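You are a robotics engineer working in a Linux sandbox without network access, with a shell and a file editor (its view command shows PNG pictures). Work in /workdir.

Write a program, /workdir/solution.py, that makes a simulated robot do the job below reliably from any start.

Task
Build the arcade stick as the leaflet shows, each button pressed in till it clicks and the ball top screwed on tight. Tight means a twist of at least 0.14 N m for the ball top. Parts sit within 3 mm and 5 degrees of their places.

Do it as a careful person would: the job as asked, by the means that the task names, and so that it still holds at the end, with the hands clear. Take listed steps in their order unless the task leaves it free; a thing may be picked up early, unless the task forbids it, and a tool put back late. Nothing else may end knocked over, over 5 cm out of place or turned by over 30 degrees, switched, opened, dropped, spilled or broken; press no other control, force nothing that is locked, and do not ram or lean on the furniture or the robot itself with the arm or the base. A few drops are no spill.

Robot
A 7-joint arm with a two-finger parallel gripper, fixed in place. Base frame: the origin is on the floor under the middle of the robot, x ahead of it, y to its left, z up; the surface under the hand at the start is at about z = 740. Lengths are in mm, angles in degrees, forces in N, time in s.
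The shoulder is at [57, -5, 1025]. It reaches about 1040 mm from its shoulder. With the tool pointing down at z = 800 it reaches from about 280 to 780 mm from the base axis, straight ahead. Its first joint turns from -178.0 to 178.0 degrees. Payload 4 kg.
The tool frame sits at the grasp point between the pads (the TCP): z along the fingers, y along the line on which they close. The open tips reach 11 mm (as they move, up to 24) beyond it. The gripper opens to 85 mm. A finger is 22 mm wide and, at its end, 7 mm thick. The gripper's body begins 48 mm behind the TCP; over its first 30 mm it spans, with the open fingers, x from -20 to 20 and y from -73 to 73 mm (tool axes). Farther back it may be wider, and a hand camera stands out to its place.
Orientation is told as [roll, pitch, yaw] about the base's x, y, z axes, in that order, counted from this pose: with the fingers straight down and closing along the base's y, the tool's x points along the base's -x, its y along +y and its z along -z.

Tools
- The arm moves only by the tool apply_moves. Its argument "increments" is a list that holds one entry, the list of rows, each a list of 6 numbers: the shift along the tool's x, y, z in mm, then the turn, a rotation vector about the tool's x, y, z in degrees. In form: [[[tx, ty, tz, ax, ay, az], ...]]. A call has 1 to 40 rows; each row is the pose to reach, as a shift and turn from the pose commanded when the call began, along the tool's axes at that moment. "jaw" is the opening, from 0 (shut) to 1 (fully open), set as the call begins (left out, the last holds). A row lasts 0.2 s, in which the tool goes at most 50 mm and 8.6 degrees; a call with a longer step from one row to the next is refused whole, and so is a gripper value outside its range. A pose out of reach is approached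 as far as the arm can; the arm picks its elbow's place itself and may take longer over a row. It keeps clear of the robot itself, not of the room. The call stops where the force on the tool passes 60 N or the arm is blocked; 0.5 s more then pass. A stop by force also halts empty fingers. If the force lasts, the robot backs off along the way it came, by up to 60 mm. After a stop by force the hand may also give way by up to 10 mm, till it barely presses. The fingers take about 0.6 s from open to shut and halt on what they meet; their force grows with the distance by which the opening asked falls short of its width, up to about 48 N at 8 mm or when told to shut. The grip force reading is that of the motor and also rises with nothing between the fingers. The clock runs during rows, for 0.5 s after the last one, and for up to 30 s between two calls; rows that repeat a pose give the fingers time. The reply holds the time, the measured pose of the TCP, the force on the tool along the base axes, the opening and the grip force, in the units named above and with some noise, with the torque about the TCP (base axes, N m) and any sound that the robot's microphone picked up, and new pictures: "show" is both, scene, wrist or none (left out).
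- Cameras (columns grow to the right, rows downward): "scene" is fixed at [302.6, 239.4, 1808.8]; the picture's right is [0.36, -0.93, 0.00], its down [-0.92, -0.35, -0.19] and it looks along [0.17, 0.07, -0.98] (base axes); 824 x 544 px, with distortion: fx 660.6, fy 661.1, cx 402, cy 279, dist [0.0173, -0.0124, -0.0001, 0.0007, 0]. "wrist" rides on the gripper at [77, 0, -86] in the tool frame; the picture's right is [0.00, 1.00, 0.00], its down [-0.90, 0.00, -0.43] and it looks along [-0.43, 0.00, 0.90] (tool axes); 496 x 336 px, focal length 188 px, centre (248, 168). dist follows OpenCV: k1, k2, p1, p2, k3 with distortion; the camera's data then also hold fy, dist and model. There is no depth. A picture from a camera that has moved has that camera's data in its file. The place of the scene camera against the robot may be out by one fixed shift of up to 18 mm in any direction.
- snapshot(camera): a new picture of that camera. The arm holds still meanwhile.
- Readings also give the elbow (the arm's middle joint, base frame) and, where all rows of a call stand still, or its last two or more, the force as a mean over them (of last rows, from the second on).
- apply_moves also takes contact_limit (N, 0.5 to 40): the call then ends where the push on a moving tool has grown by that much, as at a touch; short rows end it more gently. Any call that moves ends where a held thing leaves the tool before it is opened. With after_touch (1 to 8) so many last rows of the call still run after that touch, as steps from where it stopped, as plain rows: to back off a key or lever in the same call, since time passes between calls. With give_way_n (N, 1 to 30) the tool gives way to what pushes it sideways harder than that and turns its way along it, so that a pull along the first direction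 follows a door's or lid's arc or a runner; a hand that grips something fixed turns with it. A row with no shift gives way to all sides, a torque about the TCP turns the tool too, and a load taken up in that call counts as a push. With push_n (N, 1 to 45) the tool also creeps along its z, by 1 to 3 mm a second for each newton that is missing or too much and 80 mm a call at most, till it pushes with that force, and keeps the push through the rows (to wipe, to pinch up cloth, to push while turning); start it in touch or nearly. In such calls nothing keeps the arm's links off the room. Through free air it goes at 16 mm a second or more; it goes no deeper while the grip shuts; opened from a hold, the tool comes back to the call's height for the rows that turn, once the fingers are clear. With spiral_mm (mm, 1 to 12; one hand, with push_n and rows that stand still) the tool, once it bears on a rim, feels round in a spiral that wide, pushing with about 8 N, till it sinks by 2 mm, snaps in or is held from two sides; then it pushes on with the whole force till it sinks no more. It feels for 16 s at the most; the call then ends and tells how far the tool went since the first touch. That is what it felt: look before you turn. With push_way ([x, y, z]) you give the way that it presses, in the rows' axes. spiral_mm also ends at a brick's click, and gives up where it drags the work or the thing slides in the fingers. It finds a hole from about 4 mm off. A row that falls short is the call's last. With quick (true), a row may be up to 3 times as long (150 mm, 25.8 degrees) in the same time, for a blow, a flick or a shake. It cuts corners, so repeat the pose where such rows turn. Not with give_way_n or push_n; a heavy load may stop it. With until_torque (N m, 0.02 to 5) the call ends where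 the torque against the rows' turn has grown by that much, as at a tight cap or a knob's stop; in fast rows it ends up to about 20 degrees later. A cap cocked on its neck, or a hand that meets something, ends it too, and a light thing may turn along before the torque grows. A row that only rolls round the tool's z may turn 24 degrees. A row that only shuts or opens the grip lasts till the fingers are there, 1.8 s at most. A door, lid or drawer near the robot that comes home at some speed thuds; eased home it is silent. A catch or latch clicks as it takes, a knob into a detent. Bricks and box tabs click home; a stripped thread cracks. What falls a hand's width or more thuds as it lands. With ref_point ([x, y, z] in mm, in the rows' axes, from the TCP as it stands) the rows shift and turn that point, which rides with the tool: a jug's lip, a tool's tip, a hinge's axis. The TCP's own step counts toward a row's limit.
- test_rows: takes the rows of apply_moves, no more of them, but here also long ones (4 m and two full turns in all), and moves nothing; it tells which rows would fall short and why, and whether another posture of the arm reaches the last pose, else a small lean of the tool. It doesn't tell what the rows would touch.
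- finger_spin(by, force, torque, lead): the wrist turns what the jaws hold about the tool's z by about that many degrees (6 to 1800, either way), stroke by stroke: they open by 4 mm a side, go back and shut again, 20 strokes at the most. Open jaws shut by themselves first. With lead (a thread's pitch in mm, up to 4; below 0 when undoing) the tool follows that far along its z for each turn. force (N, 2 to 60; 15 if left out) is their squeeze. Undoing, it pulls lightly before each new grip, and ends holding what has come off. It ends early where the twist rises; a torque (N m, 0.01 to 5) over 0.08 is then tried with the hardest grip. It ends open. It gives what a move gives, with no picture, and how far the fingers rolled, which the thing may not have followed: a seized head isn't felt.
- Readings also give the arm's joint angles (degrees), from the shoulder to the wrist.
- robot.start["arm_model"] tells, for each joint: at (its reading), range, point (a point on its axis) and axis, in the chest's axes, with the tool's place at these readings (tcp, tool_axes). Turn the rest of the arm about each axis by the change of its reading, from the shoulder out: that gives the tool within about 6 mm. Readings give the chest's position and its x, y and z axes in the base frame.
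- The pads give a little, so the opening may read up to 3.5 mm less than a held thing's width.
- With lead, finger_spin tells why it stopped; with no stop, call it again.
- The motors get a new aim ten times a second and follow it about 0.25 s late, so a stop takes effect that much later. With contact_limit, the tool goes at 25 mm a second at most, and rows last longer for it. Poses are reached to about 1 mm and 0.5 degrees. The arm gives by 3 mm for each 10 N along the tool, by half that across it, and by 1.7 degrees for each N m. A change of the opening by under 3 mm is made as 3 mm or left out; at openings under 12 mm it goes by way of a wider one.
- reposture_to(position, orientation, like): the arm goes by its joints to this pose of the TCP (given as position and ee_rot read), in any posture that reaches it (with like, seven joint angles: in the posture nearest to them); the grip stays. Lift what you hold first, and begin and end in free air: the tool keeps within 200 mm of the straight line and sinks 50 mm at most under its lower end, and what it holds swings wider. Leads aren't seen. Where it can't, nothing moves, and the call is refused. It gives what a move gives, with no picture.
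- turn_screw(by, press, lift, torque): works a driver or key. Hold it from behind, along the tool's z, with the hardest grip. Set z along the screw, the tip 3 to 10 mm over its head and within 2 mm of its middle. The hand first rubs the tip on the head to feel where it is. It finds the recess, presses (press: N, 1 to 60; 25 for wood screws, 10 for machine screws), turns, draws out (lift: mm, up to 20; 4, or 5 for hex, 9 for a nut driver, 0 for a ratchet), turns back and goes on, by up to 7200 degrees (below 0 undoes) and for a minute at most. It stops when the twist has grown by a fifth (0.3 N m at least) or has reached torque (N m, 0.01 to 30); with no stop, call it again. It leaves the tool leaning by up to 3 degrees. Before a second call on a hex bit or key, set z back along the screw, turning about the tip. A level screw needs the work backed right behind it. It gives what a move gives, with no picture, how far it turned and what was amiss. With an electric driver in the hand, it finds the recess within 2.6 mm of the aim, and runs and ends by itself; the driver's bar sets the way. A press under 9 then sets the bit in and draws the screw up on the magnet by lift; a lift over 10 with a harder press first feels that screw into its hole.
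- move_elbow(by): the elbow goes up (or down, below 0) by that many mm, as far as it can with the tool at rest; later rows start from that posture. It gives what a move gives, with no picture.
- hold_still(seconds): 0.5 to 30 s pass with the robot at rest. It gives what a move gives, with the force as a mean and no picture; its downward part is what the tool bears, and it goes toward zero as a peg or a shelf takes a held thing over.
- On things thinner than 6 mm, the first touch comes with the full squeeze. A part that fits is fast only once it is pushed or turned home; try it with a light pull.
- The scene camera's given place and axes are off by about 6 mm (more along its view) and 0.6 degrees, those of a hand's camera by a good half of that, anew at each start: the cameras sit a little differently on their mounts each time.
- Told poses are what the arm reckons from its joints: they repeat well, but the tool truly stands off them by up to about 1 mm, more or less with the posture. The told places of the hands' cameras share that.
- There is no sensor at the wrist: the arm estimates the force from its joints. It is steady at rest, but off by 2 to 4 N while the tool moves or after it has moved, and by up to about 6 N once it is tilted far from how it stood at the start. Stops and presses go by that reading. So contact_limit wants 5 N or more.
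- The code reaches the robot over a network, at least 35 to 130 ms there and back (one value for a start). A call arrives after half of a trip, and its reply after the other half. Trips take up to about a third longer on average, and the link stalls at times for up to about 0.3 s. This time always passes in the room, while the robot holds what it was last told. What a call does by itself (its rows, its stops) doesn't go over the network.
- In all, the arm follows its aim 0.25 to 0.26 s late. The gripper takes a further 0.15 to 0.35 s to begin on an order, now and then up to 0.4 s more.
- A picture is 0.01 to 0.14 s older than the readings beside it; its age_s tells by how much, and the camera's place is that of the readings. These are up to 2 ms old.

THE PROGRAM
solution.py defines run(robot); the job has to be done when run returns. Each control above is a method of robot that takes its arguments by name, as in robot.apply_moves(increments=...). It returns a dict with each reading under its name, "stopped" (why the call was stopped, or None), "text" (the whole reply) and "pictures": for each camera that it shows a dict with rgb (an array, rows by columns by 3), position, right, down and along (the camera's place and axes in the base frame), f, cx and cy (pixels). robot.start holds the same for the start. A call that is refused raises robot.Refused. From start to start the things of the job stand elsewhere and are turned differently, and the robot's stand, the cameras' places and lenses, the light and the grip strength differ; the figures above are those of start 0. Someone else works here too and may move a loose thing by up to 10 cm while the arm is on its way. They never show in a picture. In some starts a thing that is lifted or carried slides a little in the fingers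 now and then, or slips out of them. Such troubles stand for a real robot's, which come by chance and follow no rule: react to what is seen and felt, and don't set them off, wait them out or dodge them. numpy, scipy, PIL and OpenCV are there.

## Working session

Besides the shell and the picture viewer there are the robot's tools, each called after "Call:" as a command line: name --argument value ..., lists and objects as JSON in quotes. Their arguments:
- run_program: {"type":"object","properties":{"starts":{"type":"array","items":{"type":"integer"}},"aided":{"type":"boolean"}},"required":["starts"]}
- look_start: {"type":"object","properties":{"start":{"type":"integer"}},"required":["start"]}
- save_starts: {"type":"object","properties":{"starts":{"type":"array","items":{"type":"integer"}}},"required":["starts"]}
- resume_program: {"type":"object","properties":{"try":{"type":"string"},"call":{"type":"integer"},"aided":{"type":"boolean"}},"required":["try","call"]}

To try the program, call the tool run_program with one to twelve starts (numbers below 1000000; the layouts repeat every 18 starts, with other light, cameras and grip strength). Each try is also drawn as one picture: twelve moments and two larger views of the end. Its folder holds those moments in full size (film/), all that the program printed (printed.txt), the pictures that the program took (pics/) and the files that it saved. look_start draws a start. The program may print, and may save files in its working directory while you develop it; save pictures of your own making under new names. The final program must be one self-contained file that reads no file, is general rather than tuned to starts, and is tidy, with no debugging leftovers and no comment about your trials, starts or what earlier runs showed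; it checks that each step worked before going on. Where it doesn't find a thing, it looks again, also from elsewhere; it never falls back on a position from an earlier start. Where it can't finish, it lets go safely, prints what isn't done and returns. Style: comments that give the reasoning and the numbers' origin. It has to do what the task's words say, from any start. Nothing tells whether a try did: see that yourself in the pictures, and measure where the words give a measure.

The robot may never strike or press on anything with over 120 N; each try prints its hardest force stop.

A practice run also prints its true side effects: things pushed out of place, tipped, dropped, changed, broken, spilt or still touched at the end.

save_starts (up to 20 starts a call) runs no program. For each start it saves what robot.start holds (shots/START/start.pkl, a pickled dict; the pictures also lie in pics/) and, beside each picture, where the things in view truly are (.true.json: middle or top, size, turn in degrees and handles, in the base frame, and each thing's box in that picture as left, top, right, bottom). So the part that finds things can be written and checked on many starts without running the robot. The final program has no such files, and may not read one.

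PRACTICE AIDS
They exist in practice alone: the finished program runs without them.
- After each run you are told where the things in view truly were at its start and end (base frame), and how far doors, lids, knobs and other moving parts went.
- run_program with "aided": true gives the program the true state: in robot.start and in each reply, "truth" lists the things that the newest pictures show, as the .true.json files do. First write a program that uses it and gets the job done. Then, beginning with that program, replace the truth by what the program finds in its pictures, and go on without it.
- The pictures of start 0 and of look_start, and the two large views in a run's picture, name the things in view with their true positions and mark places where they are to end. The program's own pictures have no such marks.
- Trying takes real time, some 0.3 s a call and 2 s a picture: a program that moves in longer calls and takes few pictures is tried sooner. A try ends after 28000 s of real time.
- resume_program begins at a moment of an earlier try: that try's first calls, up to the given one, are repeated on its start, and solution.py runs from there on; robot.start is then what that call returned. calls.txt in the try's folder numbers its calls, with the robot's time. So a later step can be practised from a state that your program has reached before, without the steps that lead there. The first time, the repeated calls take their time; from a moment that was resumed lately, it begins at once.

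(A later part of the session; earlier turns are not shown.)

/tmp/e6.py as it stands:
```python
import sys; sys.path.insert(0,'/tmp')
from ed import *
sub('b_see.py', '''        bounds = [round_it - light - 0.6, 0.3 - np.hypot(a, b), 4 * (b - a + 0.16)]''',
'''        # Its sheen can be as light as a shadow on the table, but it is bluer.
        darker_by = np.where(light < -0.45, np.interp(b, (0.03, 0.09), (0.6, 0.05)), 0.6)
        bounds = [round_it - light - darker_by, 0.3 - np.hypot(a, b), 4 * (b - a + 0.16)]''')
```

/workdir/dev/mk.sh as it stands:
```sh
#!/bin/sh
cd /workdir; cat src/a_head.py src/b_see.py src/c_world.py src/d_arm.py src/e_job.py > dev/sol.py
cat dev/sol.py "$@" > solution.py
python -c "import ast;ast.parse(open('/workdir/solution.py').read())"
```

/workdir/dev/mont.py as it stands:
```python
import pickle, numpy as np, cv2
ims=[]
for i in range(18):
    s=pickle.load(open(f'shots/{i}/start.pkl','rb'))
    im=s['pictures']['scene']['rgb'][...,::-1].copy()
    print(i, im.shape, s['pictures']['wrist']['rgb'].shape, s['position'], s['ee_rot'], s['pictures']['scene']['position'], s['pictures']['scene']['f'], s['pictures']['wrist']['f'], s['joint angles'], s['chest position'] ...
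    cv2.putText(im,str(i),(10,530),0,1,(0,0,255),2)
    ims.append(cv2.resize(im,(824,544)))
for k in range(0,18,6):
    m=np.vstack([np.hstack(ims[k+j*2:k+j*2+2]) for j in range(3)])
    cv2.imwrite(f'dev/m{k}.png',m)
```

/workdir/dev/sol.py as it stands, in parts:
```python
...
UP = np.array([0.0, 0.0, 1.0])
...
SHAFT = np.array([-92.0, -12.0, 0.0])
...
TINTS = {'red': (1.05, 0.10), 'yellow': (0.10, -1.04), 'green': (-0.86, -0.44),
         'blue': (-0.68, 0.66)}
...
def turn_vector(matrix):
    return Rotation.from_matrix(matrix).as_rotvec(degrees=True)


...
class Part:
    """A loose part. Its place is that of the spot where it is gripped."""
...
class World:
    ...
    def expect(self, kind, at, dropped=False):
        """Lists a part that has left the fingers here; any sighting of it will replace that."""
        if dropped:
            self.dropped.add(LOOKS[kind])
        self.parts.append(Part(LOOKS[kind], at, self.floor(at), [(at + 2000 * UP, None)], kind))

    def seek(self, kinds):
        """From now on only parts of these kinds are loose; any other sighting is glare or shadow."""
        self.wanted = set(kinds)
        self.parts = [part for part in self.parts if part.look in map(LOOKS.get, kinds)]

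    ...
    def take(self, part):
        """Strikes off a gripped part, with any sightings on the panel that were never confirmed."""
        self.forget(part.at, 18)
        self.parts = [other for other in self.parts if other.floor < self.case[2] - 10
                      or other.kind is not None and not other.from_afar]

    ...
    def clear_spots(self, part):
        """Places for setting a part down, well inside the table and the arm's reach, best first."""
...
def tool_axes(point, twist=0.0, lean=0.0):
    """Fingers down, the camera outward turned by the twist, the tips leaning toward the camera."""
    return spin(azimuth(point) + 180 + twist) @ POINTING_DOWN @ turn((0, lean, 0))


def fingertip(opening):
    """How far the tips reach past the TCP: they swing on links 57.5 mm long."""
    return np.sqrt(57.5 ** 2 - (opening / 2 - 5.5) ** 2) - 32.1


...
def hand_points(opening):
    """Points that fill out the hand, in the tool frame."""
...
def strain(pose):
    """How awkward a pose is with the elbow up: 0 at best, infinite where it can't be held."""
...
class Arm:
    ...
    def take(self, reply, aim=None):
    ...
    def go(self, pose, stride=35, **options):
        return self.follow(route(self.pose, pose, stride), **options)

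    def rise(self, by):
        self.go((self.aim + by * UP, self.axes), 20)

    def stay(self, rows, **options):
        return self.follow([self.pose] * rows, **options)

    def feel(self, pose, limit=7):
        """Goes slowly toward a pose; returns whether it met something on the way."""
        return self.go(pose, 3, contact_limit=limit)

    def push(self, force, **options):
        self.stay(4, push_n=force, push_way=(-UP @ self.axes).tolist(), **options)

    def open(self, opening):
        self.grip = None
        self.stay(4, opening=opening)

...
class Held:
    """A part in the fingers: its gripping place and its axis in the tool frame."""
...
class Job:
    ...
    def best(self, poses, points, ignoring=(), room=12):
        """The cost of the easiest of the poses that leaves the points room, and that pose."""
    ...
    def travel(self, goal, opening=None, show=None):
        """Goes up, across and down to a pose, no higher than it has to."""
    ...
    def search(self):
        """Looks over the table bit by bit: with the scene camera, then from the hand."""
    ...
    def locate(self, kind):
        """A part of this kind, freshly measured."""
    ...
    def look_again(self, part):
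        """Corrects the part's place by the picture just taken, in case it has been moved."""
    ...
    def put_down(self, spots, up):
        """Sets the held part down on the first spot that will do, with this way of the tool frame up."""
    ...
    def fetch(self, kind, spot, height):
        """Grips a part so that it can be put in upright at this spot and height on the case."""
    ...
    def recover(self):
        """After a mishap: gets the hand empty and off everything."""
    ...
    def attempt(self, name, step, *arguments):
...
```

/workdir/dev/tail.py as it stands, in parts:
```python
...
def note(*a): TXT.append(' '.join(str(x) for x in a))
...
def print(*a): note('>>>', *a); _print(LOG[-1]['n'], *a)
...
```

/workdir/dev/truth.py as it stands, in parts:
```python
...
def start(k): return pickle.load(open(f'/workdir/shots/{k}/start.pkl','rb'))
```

```bash
cd /workdir && awk '$1>=76 && $1<=166' runs/048_start248/log.txt | cut -c1-190 | head -130; cat /tmp/mont.py; ls runs/048_start248/pics | grep png | tr '\n' ' '
```

```text
  76 190.4 fetch/grip/rise/go [235.3, 673.2, 800.3] F [-0.9, -0.9, 0.2] w 37.6 q [10, 35, -10, 77, 3]  
  77 194.6 thread_on/put_in/line_up/travel [190.5, 666.0, 814.9] F [-0.9, 0.6, 0.6] w 37.6 q [7, 50, 23, 69, 80]  
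  78 196.2 thread_on/put_in/line_up/stay [190.6, 666.0, 814.7] F [-2.5, -2.3, -0.7] w 51.2 q [7, 50, 24, 69, 80]  
  79 197.2 recover/rise/go [190.6, 665.6, 854.5] F [-1.0, 0.3, -0.5] w 51.2 q [7, 48, 24, 73, 82]  
  80 201.4 mount_washer/slide_down/travel [322.2, 481.4, 873.0] F [-1.1, -0.8, 1.2] w 20.4 q [21, 80, -15, 61, 12]  
  81 205.8 mount_washer/slide_down/feel/go [322.0, 481.1, 818.0] F [-0.7, -0.9, 0.6] w 20.4 q [19, 83, -17, 54, 13]  
  82 206.9 mount_washer/slide_down/rise/go [322.2, 480.2, 869.0] F [0.3, -2.0, -0.7] w 20.4 q [21, 80, -16, 61, 12]  
  83 209.6 mount_sleeve/on_shaft/look_at_shaft/travel [343.2, 520.5, 853.2] F [-2.2, 0.6, 1.7] w 84.8 q [20, 50, -16, 86, 8]  
  84 210.8 mount_washer/on_shaft/look_at_shaft/travel [343.9, 520.3, 852.6] F [-1.9, -1.1, 2.0] w 84.8 q [20, 50, -16, 86, 8]  
  85 213.5 locate/examine/look_at/travel [200.0, 666.0, 823.3] F [-0.2, -0.5, 1.7] w 84.8 q [16, 41, -14, 76, 6]  
  86 217.7 fetch/grip/close_on/travel [178.8, 642.7, 808.9] F [-0.3, 0.0, 3.8] w 70.0 q [19, 40, -35, 85, -56]  
  87 219.2 fetch/grip/close_on/go [178.2, 643.0, 799.7] F [1.0, -1.6, 2.7] w 50.8 q [19, 41, -35, 84, -56]  
  88 222.4 grip/close_on/feel/go [178.3, 643.1, 763.2] F [-0.2, -2.9, 6.2] w 51.2 q [18, 41, -36, 81, -55]  
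  89 223.8 grip/close_on/push/stay [178.3, 643.2, 763.2] F [-0.4, -4.0, 8.1] w 51.2 q [18, 41, -35, 81, -55]  
  90 226.5 grip/close_on/push/stay [179.0, 644.4, 767.9] F [2.3, -1.8, 7.8] w 0.0 q [18, 41, -35, 81, -55]  
  91 228.1 fetch/grip/close_on/stay [179.0, 644.4, 767.9] F [2.3, -1.7, 7.7] w 0.0 q [18, 41, -35, 81, -55]  
  92 230.9 grip/close_on/open/stay [179.2, 644.2, 767.4] F [0.5, -2.1, 1.7] w 50.0 q [18, 41, -35, 82, -55]  
  93 231.8 recover/rise/go [177.8, 643.2, 803.0] F [-0.4, -1.3, 2.1] w 50.0 q [18, 40, -34, 84, -56]  
  94 235.2 mount_washer/slide_down/travel [321.8, 480.7, 871.5] F [-0.5, -3.1, 2.4] w 20.1 q [15, 80, -11, 60, 8]  
  95 239.3 mount_washer/slide_down/feel/go [322.4, 481.0, 817.7] F [0.8, -0.6, 2.9] w 20.1 q [14, 83, -12, 53, 9]  
  96 240.5 mount_washer/slide_down/rise/go [321.9, 480.8, 868.8] F [0.8, -2.0, 0.8] w 20.1 q [16, 80, -12, 60, 9]  
  97 243.4 mount_sleeve/on_shaft/look_at_shaft/travel [343.6, 520.5, 851.9] F [-2.9, -1.0, 1.4] w 85.2 q [15, 50, -12, 85, 6]  
  98 245.0 mount_washer/on_shaft/look_at_shaft/travel [344.3, 520.4, 852.4] F [-1.2, -1.7, 3.2] w 85.2 q [15, 50, -12, 86, 6]  
  99 247.6 locate/examine/look_at/travel [180.1, 644.3, 809.0] F [-1.1, -1.5, 3.6] w 85.2 q [12, 52, -11, 69, 5]  
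  100 251.1 fetch/grip/close_on/travel [176.3, 658.0, 809.8] F [0.0, -1.2, 1.1] w 70.4 q [30, 72, -13, 44, -42]  
  101 252.7 fetch/grip/close_on/go [176.2, 658.1, 799.5] F [-1.2, -1.4, -0.5] w 50.3 q [30, 72, -13, 44, -43]  
  102 255.8 grip/close_on/feel/go [176.1, 658.6, 763.1] F [-1.6, -3.2, 6.6] w 50.3 q [29, 73, -14, 39, -44]  
  103 257.2 grip/close_on/push/stay [176.1, 658.6, 763.1] F [-1.9, -2.7, 8.5] w 50.3 q [29, 73, -14, 39, -44]  
  104 258.9 grip/close_on/push/stay [174.8, 658.6, 766.1] F [-1.6, 1.3, 0.9] w 0.0 q [29, 73, -14, 39, -44] stopped in row 2: the held thing left the tool; the commanded pose is  
  105 260.5 fetch/grip/close_on/stay [174.9, 658.9, 766.1] F [-1.5, 1.3, 0.9] w 0.0 q [29, 73, -14, 39, -44]  
  106 262.4 grip/close_on/open/stay [175.3, 659.1, 765.5] F [-2.1, -0.1, -0.3] w 50.0 q [29, 73, -14, 38, -44]  
  107 263.4 recover/rise/go [174.9, 659.1, 806.1] F [-2.6, -1.2, 0.4] w 50.0 q [30, 72, -13, 43, -44]  
  108 265.3 mount_washer/slide_down/travel [174.9, 659.3, 806.1] F [-0.8, -1.1, 0.1] w 50.0 q [12, 72, 9, 42, -58]  {'out of reach, approached as far as the arm can': 'row 1'}
  109 268.0 mount_washer/slide_down/travel [321.7, 481.7, 872.5] F [0.0, -0.8, 2.1] w 20.1 q [-7, 79, 6, 60, -4]  
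  110 272.4 mount_washer/slide_down/feel/go [322.3, 481.8, 817.6] F [-0.1, -1.0, 3.7] w 20.1 q [-7, 82, 6, 52, -5]  
  111 273.6 mount_washer/slide_down/rise/go [322.2, 481.5, 869.1] F [0.0, 1.2, -0.6] w 20.1 q [-8, 79, 6, 59, -5]  
  112 275.1 mount_sleeve/on_shaft/look_at_shaft/travel [343.9, 521.2, 852.3] F [-2.2, -0.8, 2.7] w 85.2 q [-7, 48, 5, 86, -2]  
  113 276.7 mount_washer/on_shaft/look_at_shaft/travel [343.9, 521.2, 852.7] F [-1.9, 0.4, 2.5] w 85.2 q [-7, 49, 5, 85, -3]  
  114 279.6 locate/examine/look_at/travel [175.0, 657.3, 809.1] F [2.2, 1.8, 0.5] w 85.2 q [-10, 48, 9, 71, -4]  
  115 283.5 locate/examine/look_at/travel [199.6, 653.3, 804.9] F [-0.2, -0.5, 3.0] w 85.2 q [-3, 43, -18, 76, -74]  
  116 287.4 locate/examine/look_at/travel [159.5, 693.2, 809.0] F [-0.1, -1.6, 1.1] w 85.2 q [-8, 32, 7, 79, -2]  
  117 290.6 fetch/grip/close_on/travel [160.0, 692.0, 808.9] F [0.0, -1.3, 1.7] w 70.0 q [11, 62, 9, 48, -57]  
  118 292.1 fetch/grip/close_on/go [161.3, 692.1, 799.4] F [-1.1, -3.2, 3.1] w 50.0 q [11, 63, 9, 47, -57]  
  119 295.2 grip/close_on/feel/go [160.1, 692.5, 763.1] F [0.0, 0.9, 6.8] w 50.3 q [11, 63, 9, 44, -58]  
  120 296.6 grip/close_on/push/stay [160.0, 692.5, 763.1] F [0.0, -0.2, 8.8] w 50.3 q [11, 63, 9, 44, -58]  
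  121 299.0 grip/close_on/push/stay [161.9, 694.0, 767.7] F [0.2, -2.3, 7.1] w 0.0 q [11, 63, 9, 44, -58]  
  122 300.6 fetch/grip/close_on/stay [161.9, 694.0, 767.7] F [0.2, -2.3, 7.2] w 0.0 q [11, 63, 9, 44, -58]  
  123 303.2 grip/close_on/open/stay [161.5, 693.9, 767.4] F [-0.1, 0.6, 1.7] w 50.8 q [11, 63, 9, 44, -58]  
  124 304.1 recover/rise/go [160.0, 692.5, 801.9] F [-1.6, -0.8, -1.1] w 50.8 q [11, 62, 9, 49, -57]  
  125 307.2 mount_washer/slide_down/travel [322.7, 480.6, 871.3] F [-1.1, 0.8, -0.8] w 20.1 q [-7, 79, 5, 59, -4]  
  126 311.4 mount_washer/slide_down/feel/go [322.5, 480.5, 817.2] F [-0.7, -0.3, 2.3] w 20.1 q [-7, 82, 6, 53, -5]  
  127 312.6 mount_washer/slide_down/rise/go [322.9, 480.9, 868.6] F [-0.7, 0.4, -0.5] w 20.1 q [-7, 79, 6, 59, -4]  
  128 315.3 mount_sleeve/on_shaft/look_at_shaft/travel [343.7, 520.2, 851.8] F [-1.8, -0.1, 3.2] w 85.2 q [-6, 50, 5, 84, -2]  
  129 316.9 mount_washer/on_shaft/look_at_shaft/travel [343.8, 520.0, 852.7] F [-1.5, 0.2, 1.7] w 85.2 q [-6, 49, 5, 85, -2]  
  130 320.0 locate/examine/look_at/travel [160.5, 692.7, 809.1] F [-0.5, 0.3, 1.1] w 85.2 q [-9, 33, 9, 78, -3]  
  131 324.9 fetch/grip/close_on/travel [153.9, 705.2, 810.0] F [-0.9, -0.1, -0.5] w 70.4 q [-18, 49, 39, 66, 96]  
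  132 326.4 fetch/grip/close_on/go [153.2, 705.0, 799.3] F [0.4, 0.0, 0.3] w 50.3 q [-18, 49, 39, 65, 95]  
  133 329.6 grip/close_on/feel/go [153.9, 705.1, 763.3] F [-1.6, -3.1, 4.7] w 50.3 q [-17, 51, 40, 61, 93]  
  134 330.9 grip/close_on/push/stay [153.9, 705.2, 763.1] F [-1.8, -4.5, 8.2] w 50.8 q [-17, 50, 40, 61, 93]  
  135 332.9 grip/close_on/push/stay [154.1, 707.0, 767.9] F [-0.9, 1.9, 8.8] w 0.0 q [-17, 51, 40, 60, 93]  
  136 334.4 fetch/grip/close_on/stay [154.1, 707.0, 767.9] F [-0.9, 2.0, 8.8] w 0.0 q [-17, 51, 40, 60, 93]  
  137 337.2 grip/close_on/open/stay [154.1, 706.8, 767.4] F [-0.5, 0.1, -0.1] w 50.3 q [-17, 51, 40, 60, 93]  
  138 338.2 recover/rise/go [153.7, 704.9, 802.4] F [-1.0, -2.5, -1.1] w 50.3 q [-18, 50, 39, 64, 95]  
  139 342.8 mount_washer/slide_down/travel [321.5, 482.0, 872.5] F [-1.0, -0.6, 2.7] w 20.4 q [0, 79, 0, 60, 0]  
  140 347.2 mount_washer/slide_down/feel/go [322.3, 481.3, 818.1] F [-0.4, -1.0, 2.2] w 20.4 q [0, 82, 0, 52, 0]  
  141 348.4 mount_washer/slide_down/rise/go [322.4, 481.1, 869.1] F [-1.0, -0.3, -1.4] w 20.4 q [1, 80, -1, 59, 1]  
  142 349.9 mount_sleeve/on_shaft/look_at_shaft/travel [343.4, 520.2, 852.3] F [-0.5, -1.3, 0.9] w 84.8 q [2, 49, -1, 85, 1]  
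  143 351.5 mount_washer/on_shaft/look_at_shaft/travel [343.4, 520.3, 852.5] F [-0.6, -1.3, 0.8] w 84.8 q [2, 49, -1, 85, 1]  
  144 354.6 locate/examine/look_at/travel [150.1, 703.2, 809.4] F [-1.8, -0.2, 0.9] w 84.8 q [-2, 26, 2, 83, 0]  
  145 357.7 fetch/grip/close_on/travel [148.2, 716.7, 809.9] F [0.9, -0.8, -0.6] w 70.0 q [-15, 61, 3, 45, 33]  
  146 359.2 fetch/grip/close_on/go [147.6, 716.5, 799.6] F [1.2, -0.3, 1.6] w 50.8 q [-16, 61, 2, 44, 34]  
  147 362.4 grip/close_on/feel/go [147.8, 717.1, 763.1] F [0.0, -4.1, 7.6] w 51.2 q [-16, 61, 3, 40, 34]  
  148 363.7 grip/close_on/push/stay [147.8, 717.2, 763.1] F [-0.1, -4.3, 8.7] w 51.2 q [-16, 61, 3, 40, 34]  
  149 365.9 grip/close_on/push/stay [148.9, 719.0, 766.1] F [2.2, -1.5, 8.1] w 0.0 q [-15, 61, 3, 40, 34]  
  150 367.5 fetch/grip/close_on/stay [148.9, 719.0, 766.1] F [2.1, -1.4, 8.1] w 0.0 q [-15, 61, 3, 40, 34]  
  151 369.9 grip/close_on/open/stay [149.2, 719.1, 766.2] F [0.0, -2.1, 3.3] w 50.8 q [-15, 61, 3, 40, 34]  
  152 370.8 recover/rise/go [148.0, 717.1, 800.4] F [0.1, -2.8, -0.1] w 50.8 q [-16, 60, 3, 45, 34]  
  153 374.1 mount_washer/slide_down/travel [322.3, 480.5, 871.6] F [0.1, -0.9, 2.0] w 19.6 q [2, 80, -1, 59, 1]  
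  154 378.3 mount_washer/slide_down/feel/go [322.4, 480.8, 817.5] F [-0.3, -2.6, 3.8] w 19.6 q [2, 82, -1, 52, 1]  
  155 379.5 mount_washer/slide_down/rise/go [321.9, 481.3, 868.8] F [-1.0, -1.3, 2.1] w 19.6 q [3, 80, -2, 59, 1]  
  156 382.1 mount_sleeve/on_shaft/look_at_shaft/travel [344.4, 520.4, 852.4] F [-0.7, 1.5, 2.5] w 85.2 q [3, 50, -2, 85, 2]  
  157 383.8 mount_washer/on_shaft/look_at_shaft/travel [344.3, 520.5, 852.5] F [-1.2, 0.5, 1.6] w 85.2 q [3, 49, -2, 85, 1]  
  158 386.8 locate/examine/look_at/travel [146.8, 706.4, 808.4] F [-0.1, -0.9, 1.1] w 85.2 q [-2, 48, 2, 62, -1]  
  159 391.7 fetch/grip/close_on/travel [148.3, 719.2, 809.8] F [0.4, -2.2, 0.3] w 70.4 q [5, 30, -25, 78, -91]  
  160 393.2 fetch/grip/close_on/go [148.4, 718.7, 799.5] F [1.4, -1.8, 2.9] w 50.3 q [5, 32, -26, 76, -90]  
  161 396.4 grip/close_on/feel/go [148.0, 718.6, 763.2] F [-0.4, -2.0, 7.2] w 50.3 q [5, 34, -26, 73, -89]  
  162 397.8 grip/close_on/push/stay [148.0, 718.6, 763.2] F [-0.5, -2.1, 8.1] w 50.3 q [5, 34, -26, 72, -89]  
  163 399.8 grip/close_on/push/stay [147.9, 719.4, 765.5] F [1.0, -3.8, 9.0] w 36.0 q [5, 34, -26, 72, -89]  
  164 401.3 fetch/grip/close_on/stay [147.9, 719.5, 765.5] F [1.0, -3.8, 9.0] w 36.0 q [5, 34, -26, 72, -89]  
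  165 402.1 fetch/grip/rise/go [148.4, 718.6, 780.0] F [-0.5, -2.2, 0.5] w 36.0 q [5, 34, -25, 74, -89]  
  166 404.5 thread_on/put_in/line_up/travel [299.1, 660.2, 820.9] F [1.3, -1.3, 1.6] w 36.0 q [-2, 56, -38, 61, -81]  
import sys, cv2, numpy as np
out, run, cols = sys.argv[1], sys.argv[2], int(sys.argv[3])
ims=[]
for n in sys.argv[4:]:
    im=cv2.imread(f'/workdir/runs/{run}/pics/{int(n):03d}_wrist.png')
    if im is None: im=cv2.resize(cv2.imread(f'/workdir/runs/{run}/pics/{int(n):03d}_scene.png'),(496,336))
    cv2.putText(im,n,(4,16),0,0.6,(0,255,255),2); ims.append(im)
while len(ims)%cols: ims.append(np.zeros_like(ims[0]))
cv2.imwrite(out,np.vstack([np.hstack(ims[i:i+cols]) for i in range(0,len(ims),cols)]))
000_scene.png 000_wrist.png 003_wrist.png 004_wrist.png 006_wrist.png 007_wrist.png 009_wrist.png 010_wrist.png 012_scene.png 013_wrist.png 014_wrist.png 025_wrist.png 026_wrist.png 028_wrist.png 029_wrist.png 032_wrist.png 037_wrist.png 039_wrist.png 040_wrist.png 041_wrist.png 043_wrist.png 044_wrist.png 045_wrist.png 047_wrist.png 048_wrist.png 049_wrist.png 051_wrist.png 052_scene.png 053_wrist.png 054_wrist.png 056_wrist.png 057_wrist.png 077_wrist.png 078_wrist.png 084_wrist.png 090_wrist.png 092_wrist.png 093_wrist.png 094_wrist.png 095_wrist.png 109_wrist.png 110_wrist.png 111_wrist.png 112_wrist.png 125_wrist.png 127_wrist.png 128_wrist.png 129_wrist.png 143_wrist.png 144_wrist.png 145_wrist.png 146_wrist.png 147_wrist.png 149_wrist.png 161_wrist.png 162_wrist.png 163_wrist.png 165_wrist.png 177_wrist.png 178_wrist.png 179_wrist.png 180_wrist.png 193_wrist.png 194_wrist.png 195_wrist.png 196_wrist.png 211_wrist.png 212_wrist.png 213_wrist.png 215_wrist.png 216_wrist.png 230_wrist.png 
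```

```bash
cd /workdir && ./py /tmp/mont.py /tmp/m.png 048_start248 4 111 112 128 129 145 149 163 165 179 180 195 196
```

```text
(no output)
```

View /tmp/m.png

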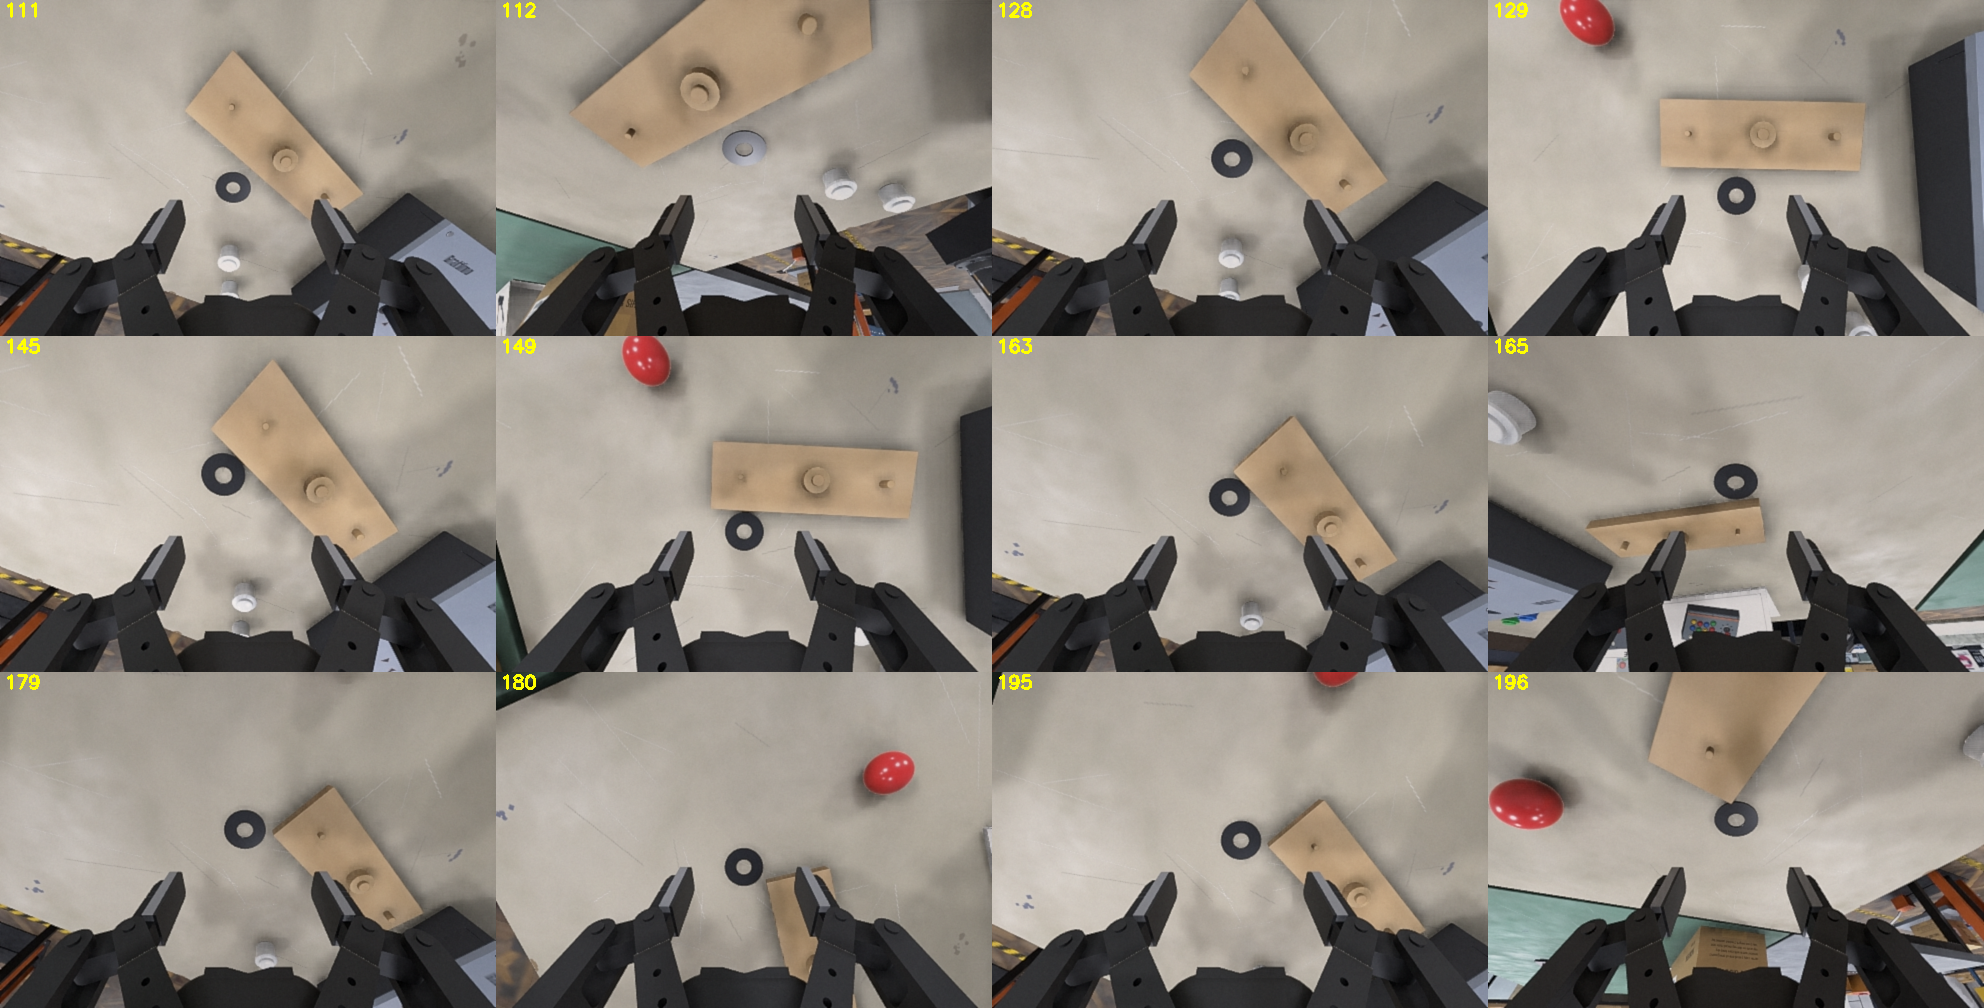

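```bash
cd /workdir && cat dev/tail.py; grep -l -i washer dev/e*.py; cat dev/e6.py | head -60; python - <<'E'
import glob,re
for f in sorted(glob.glob('runs/0[2-4]*/log.txt')):
    L=open(f).read().split('\n')
    for i,l in enumerate(L):
        if 'close_on/push/stay' in l and 'close_on/push/stay' in L[i-1]:
            g=lambda s:(float(re.search(r', ([\d.]+)\] F',s).group(1)),float(re.search(r' w ([\d.-]+)',s).group(1)))
            print(f[5:-8],g(L[i-1]),g(l),re.search(r'q \[.*?\]',l).group(0), 'left' in l)
E
```

```text
# ======== development logging only
import pickle, inspect, time, traceback, copy, zlib
np.set_printoptions(precision=1, suppress=True, linewidth=250)
LOG, TXT, JOB = [], [], []
def note(*a): TXT.append(' '.join(str(x) for x in a))
class Proxy:
    def __init__(s, r): s.r, s.start, s.Refused, s.n, s.truth = r, r.start, r.Refused, 0, r.start.get('truth'); s.keep('start', {}, r.start)
    def keep(s, name, kw, rep):
        tag = '/'.join(f.function for f in inspect.stack(0)[::-1] if f.function not in ('run','_run','keep','call','build','attempt','follow','<module>','wrapped','__init__') and 'solution' in f.filename or False)
        j = JOB[0] if JOB else None
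        d = {k: v for k, v in rep.items() if k not in ('pictures', 'text')}
        d.update(n=s.n, tag=tag, name=name, kw={k: v for k, v in kw.items() if k != 'increments'})
        if rep.get('pictures'):
            d['pictures'] = {c: {**p, 'rgb': cv2.imencode('.png', p['rgb'])[1]} for c, p in rep['pictures'].items()}
            if j: d['state'] = copy.deepcopy(dict(mount=j.mount, tints=j.tints, held=j.held and (j.held.kind, j.held.at, j.held.axis), case=j.world and j.world.case, leaflet=j.world and j.world.leaflet, filled=j.world and j.world.filled, parts=j.world and [(p.look, p.kind, p.at, p.axis, p.floor) for p in j.world.parts], top=j.world and j.world.top, fence=j.world and j.world.fence, block=j.world and j.world.block, dropped=j.world and j.world.dropped))
        if rep.get('truth'): s.truth = rep['truth']
        LOG.append(d)
        if name not in ('start', 'snapshot'):
            ex = {k: v for k, v in rep.items() if k in ('heard', 'fingers rolled', 'the tool went since the first touch') or 'reach' in k}
            note(' ', s.n, rep['time_s'], '/'.join(tag.split('/')[-4:]), rep['position'], 'F', rep['wrist_force'], 'w', rep['gripper_width'], 'q', [round(q) for q in rep['joint angles']][2:], (rep['stopped'] or '')[:70], ex or '')
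    def __getattr__(s, name):
        def call(**kw):
            rep = getattr(s.r, name)(**kw); s.n += 1; s.keep(name, kw, rep); return rep
        return call
def near(job, at):
    T = [t for t in job.robot.truth or [] if 'case' not in t['name'] and 'block' not in t['name']]
    if not T: return ''
    t = min(T, key=lambda t: apart(np.array(t['centre']), at))
    return f"TRUE {t['name']} d={np.array(t['centre']) - at} tilt {t['tilt']} yaw {t['yaw']}"
def watch(owner, name, say):
    f = getattr(owner, name) if owner else globals()[name]
    def wrapped(*a, **k):
        r = f(*a, **k); note(name.upper(), say(r, *a)); return r
    setattr(owner, name, wrapped) if owner else globals().__setitem__(name, wrapped)
watch(None, 'fit_edges', lambda r, p, v: f'{p.at} {p.axis} {near(JOB[0], p.at)}')
watch(None, 'fit_part', lambda r, p, k: f'{p.kind} {p.at} {p.axis} views {len(p.outlines)} misfit {r[0]:.2f} lead {r[1]:.2f} {near(JOB[0], p.at)}')
watch(Job, 'look_again', lambda r, j, p: f'{p.kind} {p.at} {near(j, p.at)}')
watch(None, 'calibrate', lambda r, *a: f'{r[0].round(2).tolist()} {r[1]} {r[2]:.2f} {len(a[0])}')
watch(None, 'track_case', lambda r, v, c, *a: f'{r} {None if r is None else r - c} ' + str([(t["centre"], t["yaw"]) for t in JOB[0].robot.truth or [] if 'case' in t['name']]))
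watch(None, 'find_leaflet', lambda r, *a: f'{r[0]} {r[1]:.2f}')
watch(None, 'read_colours', lambda r, *a: r)
watch(None, 'find_thread', lambda r, *a: f'az {heading(r[0]):.0f} el {np.degrees(np.arcsin(r[0][2])):.0f} {r[1]:.2f}')
watch(Job, 'ball_axis', lambda r, j, b: f'az {heading(r):.0f} tilt {angle_between(r, UP):.0f} {near(j, b.at)}')
watch(Job, 'line_up', lambda r, j, *a: f'{j.held} {posture((j.arm.at, r))[3:]} HELD {j.arm.at + j.arm.axes @ j.held.at} {near(j, j.arm.at + j.arm.axes @ j.held.at)}')
watch(Job, 'grip', lambda r, j, p, ax: f'{p.kind} r {apart(p.at, SHOULDER):.0f} {posture((p.at, ax))[3:]}')
watch(None, 'shaft_shade', lambda r, *a: f'{r:.2f}')
watch(None, 'washer_share', lambda r, *a: f'{r:.2f}')
watch(None, 'shows_button', lambda r, *a: f'{r} {a[2:]}')
watch(Job, 'ball_height', lambda r, *a: f'{r}')
_init = Job.__init__
def _i(s, r): JOB.append(s); s.world = s.held = None; _init(s, r)
Job.__init__ = _i
_print = print
def print(*a): note('>>>', *a); _print(LOG[-1]['n'], *a)
_run = run
def run(robot):
    try: _run(Proxy(robot))
    except Exception: print(traceback.format_exc()[-500:])
    finally:
        pickle.dump(LOG, open('log.pkl', 'wb')); open('log.txt', 'w').write('\n'.join(TXT))
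dev/e1.py
dev/e2.py
dev/e3.py
dev/e4.py
dev/e6.py


def run(robot):
    np.set_printoptions(precision=1, suppress=True)
    arm = Arm(robot); W = [None]
    def say(t):
        w = [x for x in arm.reply.get('truth') or [] if 'washer' in x['name']]
        if w: W[0] = w[0]
        print(t, arm.at, arm.reply['wrist_force'][2], arm.opening, arm.reply['grasp_force'], w and (w[0]['centre'], w[0]['tilt']))
    say('start')
    base = arm.axes
    for force, to, lean in ((3, 32, 0), (6, 30, 0), (10, 32, 0), (6, 0, 0), (3, 32, 20), (8, 32, 20), (8, 0, 20), (20, 32, 20)):
      try:
        axes = base @ turn((0, lean, 0)); edge = np.array([-9 * (lean > 0), 0, 24])
        spot = np.r_[W[0]['centre'][:2], 740] - axes @ edge
        arm.go((spot + 30 * UP, axes), 20, opening=42); arm.stay(3)
        arm.feel((spot - 5 * UP, axes), 5)
        arm.push(force)
        arm.push(force, opening=to); say('shut')
        arm.go((arm.at + 30 * UP, arm.axes), 3); arm.stay(2, show='both'); say(f'lift {force} {to} {lean}')
      except Mishap as e: say(f'lost {force} {to} {lean}')
      arm.feel((spot, axes), 5); arm.open(42); arm.rise(30); arm.stay(2, show='both')
      w = [x for x in arm.reply.get('truth') or [] if 'washer' in x['name']]
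      if w: W[0] = w[0]
    def q(): return [round(q) for q in arm.reply['joint angles']], arm.reply['elbow'], arm.at, arm.reply['time_s']
    arm.go((np.array([300, 450, 900.]), base)); arm.go((np.array([520, 100, 900.]), tool_axes(np.array([520, 100, 900.])) @ turn((35, 0, 0)))); print(q())
    for by in (20, 40, 100, 300, 300):
        arm.take(robot.move_elbow(by=by)); print(by, q())
025_start133 (815.4, 50.4) (819.9, 0.0) q [4, 79, -3, 72, 3] False
027_start137 (815.6, 41.6) (818.2, 0.0) q [3, 101, -3, 42, 3] False
027_start137 (815.5, 41.6) (818.2, 0.0) q [-9, 100, 8, 42, 38] False
044_start226 (814.2, 41.2) (815.5, 24.5) q [0, 98, 56, 63, 34] False
047_start242 (815.5, 50.4) (817.5, 36.0) q [15, 97, -10, 63, 10] False
048_start246 (763.5, 51.1) (765.9, 36.0) q [-20, 72, 31, 33, -21] False
048_start246 (763.6, 50.8) (765.9, 36.0) q [-7, 66, 28, 41, -53] False
048_start246 (763.7, 51.1) (766.0, 36.0) q [3, 72, -4, 31, 3] False
048_start246 (763.5, 50.8) (765.6, 36.0) q [16, 65, -4, 39, -34] False
048_start246 (815.4, 50.8) (818.0, 36.0) q [-15, 90, 10, 27, 10] False
048_start248 (763.2, 51.2) (767.9, 0.0) q [18, 41, -35, 81, -55] False
048_start248 (763.1, 50.3) (766.1, 0.0) q [29, 73, -14, 39, -44] True
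048_start248 (763.1, 50.3) (767.7, 0.0) q [11, 63, 9, 44, -58] False
048_start248 (763.1, 50.8) (767.9, 0.0) q [-17, 51, 40, 60, 93] False
048_start248 (763.1, 51.2) (766.1, 0.0) q [-15, 61, 3, 40, 34] False
048_start248 (763.2, 50.3) (765.5, 36.0) q [5, 34, -26, 72, -89] False
048_start248 (763.2, 50.3) (765.4, 36.0) q [-3, 68, 15, 35, -28] False
048_start250 (762.2, 51.2) (764.5, 36.0) q [3, 30, -9, 84, -40] False
048_start250 (763.3, 50.4) (765.3, 36.0) q [0, 36, -16, 84, -49] False
048_start250 (775.3, 50.4) (779.8, 0.0) q [9, 60, -2, 39, -17] False
048_start250 (774.6, 51.6) (777.3, 36.0) q [-17, 43, 0, 56, 52] False
048_start250 (763.2, 50.8) (767.8, 0.0) q [-2, 40, 18, 82, 48] False
048_start250 (763.3, 51.2) (767.6, 0.0) q [10, 56, -32, 68, -66] False
048_start250 (763.3, 51.2) (765.6, 36.0) q [-6, 39, 25, 80, 60] False
048_start252 (773.5, 50.7) (779.4, 2.0) q [33, 77, -44, 52, -115] False
048_start253 (763.6, 50.5) (765.3, 36.0) q [3, 25, -4, 46, 1] False
048_start253 (763.4, 50.5) (765.5, 36.0) q [21, 87, -38, 26, 30] False
048_start253 (775.3, 50.5) (778.0, 2.0) q [34, 27, -10, 59, -54] False
048_start253 (763.3, 50.5) (767.8, 0.0) q [16, 34, -4, 56, -34] False
048_start253 (763.0, 51.2) (770.3, 0.0) q [16, 26, -5, 61, -34] True
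048_start253 (763.1, 50.8) (765.6, 36.0) q [12, 22, -1, 64, -35] False
```

```bash
cd /workdir && cat > dev/flat.py <<'E'

# experiment: ways of picking the washer off the bare table
VARS = [(20, 9, 8, 14, 0), (20, 11, 8, 14, 0), (20, 9, 20, 14, 0), (20, 9, 8, 6, 0), (0, 0, 8, 14, 0), (0, 0, 20, 14, 0), (8, 7, 8, 14, 0), (8, 7, 20, 14, 0), (20, 9, 8, 14, 1), (20, 9, 3, 14, 0), (32, 10, 8, 14, 0)]
def build(j):
    rng = np.random.default_rng(int(j.robot.start['pictures']['wrist']['rgb'].sum() % 100000))
    j.attempt('the survey', j.survey)
    j.world.seek(['washer', 'ball', 'white', *TINTS, 'sleeve'])
    j.fetch('washer', SHAFT, 9); j.world.dropped.add('washer')
    here = Part('washer', j.arm.at, j.world.table, [])
    spot = j.world.clear_spots(here)[0]
    j.put_down([spot], j.held.axis)
    for rnd in range(4):
      for k in rng.permutation(len(VARS)):
        lean, aside, force, extra, staged = VARS[k]
        try:
            part = j.locate('washer')
            for _ in range(20):
                sign = rng.choice([-1, 1]); twist = rng.uniform(-100, 100)
                axes = tool_axes(part.at, twist, sign * lean)
                g = UP @ axes
                held = Held('washer', np.array([-np.sign(g[0]) * aside * (lean > 0), 0, fingertip(36.4) - 0.7]), UP @ axes)
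                if j.best([(part.at - axes @ held.at, axes)], hand_points(52), [part])[0] < 3 and strain((part.at - axes @ held.at + 45 * UP, axes)) < 3: break
            else: continue
            j.travel((part.at - axes @ held.at + 45 * UP, axes), 70, 'wrist'); j.look_again(part)
            true = [t for t in j.robot.truth if 'washer' in t['name']]
            goal = part.at - axes @ held.at
            j.arm.go((goal + 12 * UP, axes), 6, opening=36.4 + extra)
            j.arm.feel((goal - 4 * UP, axes), 9); j.arm.push(force)
            z0 = j.arm.at[2]; err = turn_vector(axes.T @ j.arm.axes); off = (j.arm.at - goal) @ axes
            if staged: j.arm.push(force, opening=39); j.arm.push(force, opening=33)
            j.arm.push(force, opening=0); j.arm.stay(3, opening=0)
            w, z1, ok = j.arm.opening, j.arm.at[2], 0
            if w > 30:
                j.world.take(part); j.held = Held('washer', (part.at - j.arm.at) @ j.arm.axes * (1, 0, 1), UP @ j.arm.axes)
                j.arm.rise(40); j.arm.go((j.arm.aim + (60, 0, 0), j.arm.axes)); j.arm.stay(2, show='wrist')
                ok = 1 + (j.arm.opening > 30)
            t2 = [t for t in j.robot.truth if 'washer' in t['name']]
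            note('FLAT', k, VARS[k], 'ok', ok, 'sign', sign, f'twist {twist:.0f} w {w} dz {z1 - z0:.1f} err {err} off {off}', true and (np.array(true[0]['centre']) - part.at) @ axes, t2 and t2[0]['tilt'])
            if ok == 2: j.put_down([spot], j.held.axis)
            else:
                j.held = None; j.arm.open(50); j.arm.rise(30); j.world.expect('washer', part.at)
        except j.troubles as e:
            note('FLATX', k, e); j.recover()
    j.undone = []
Job.build = build
E
sh dev/mk.sh dev/tail.py dev/flat.py
```

```text
(no output)
```

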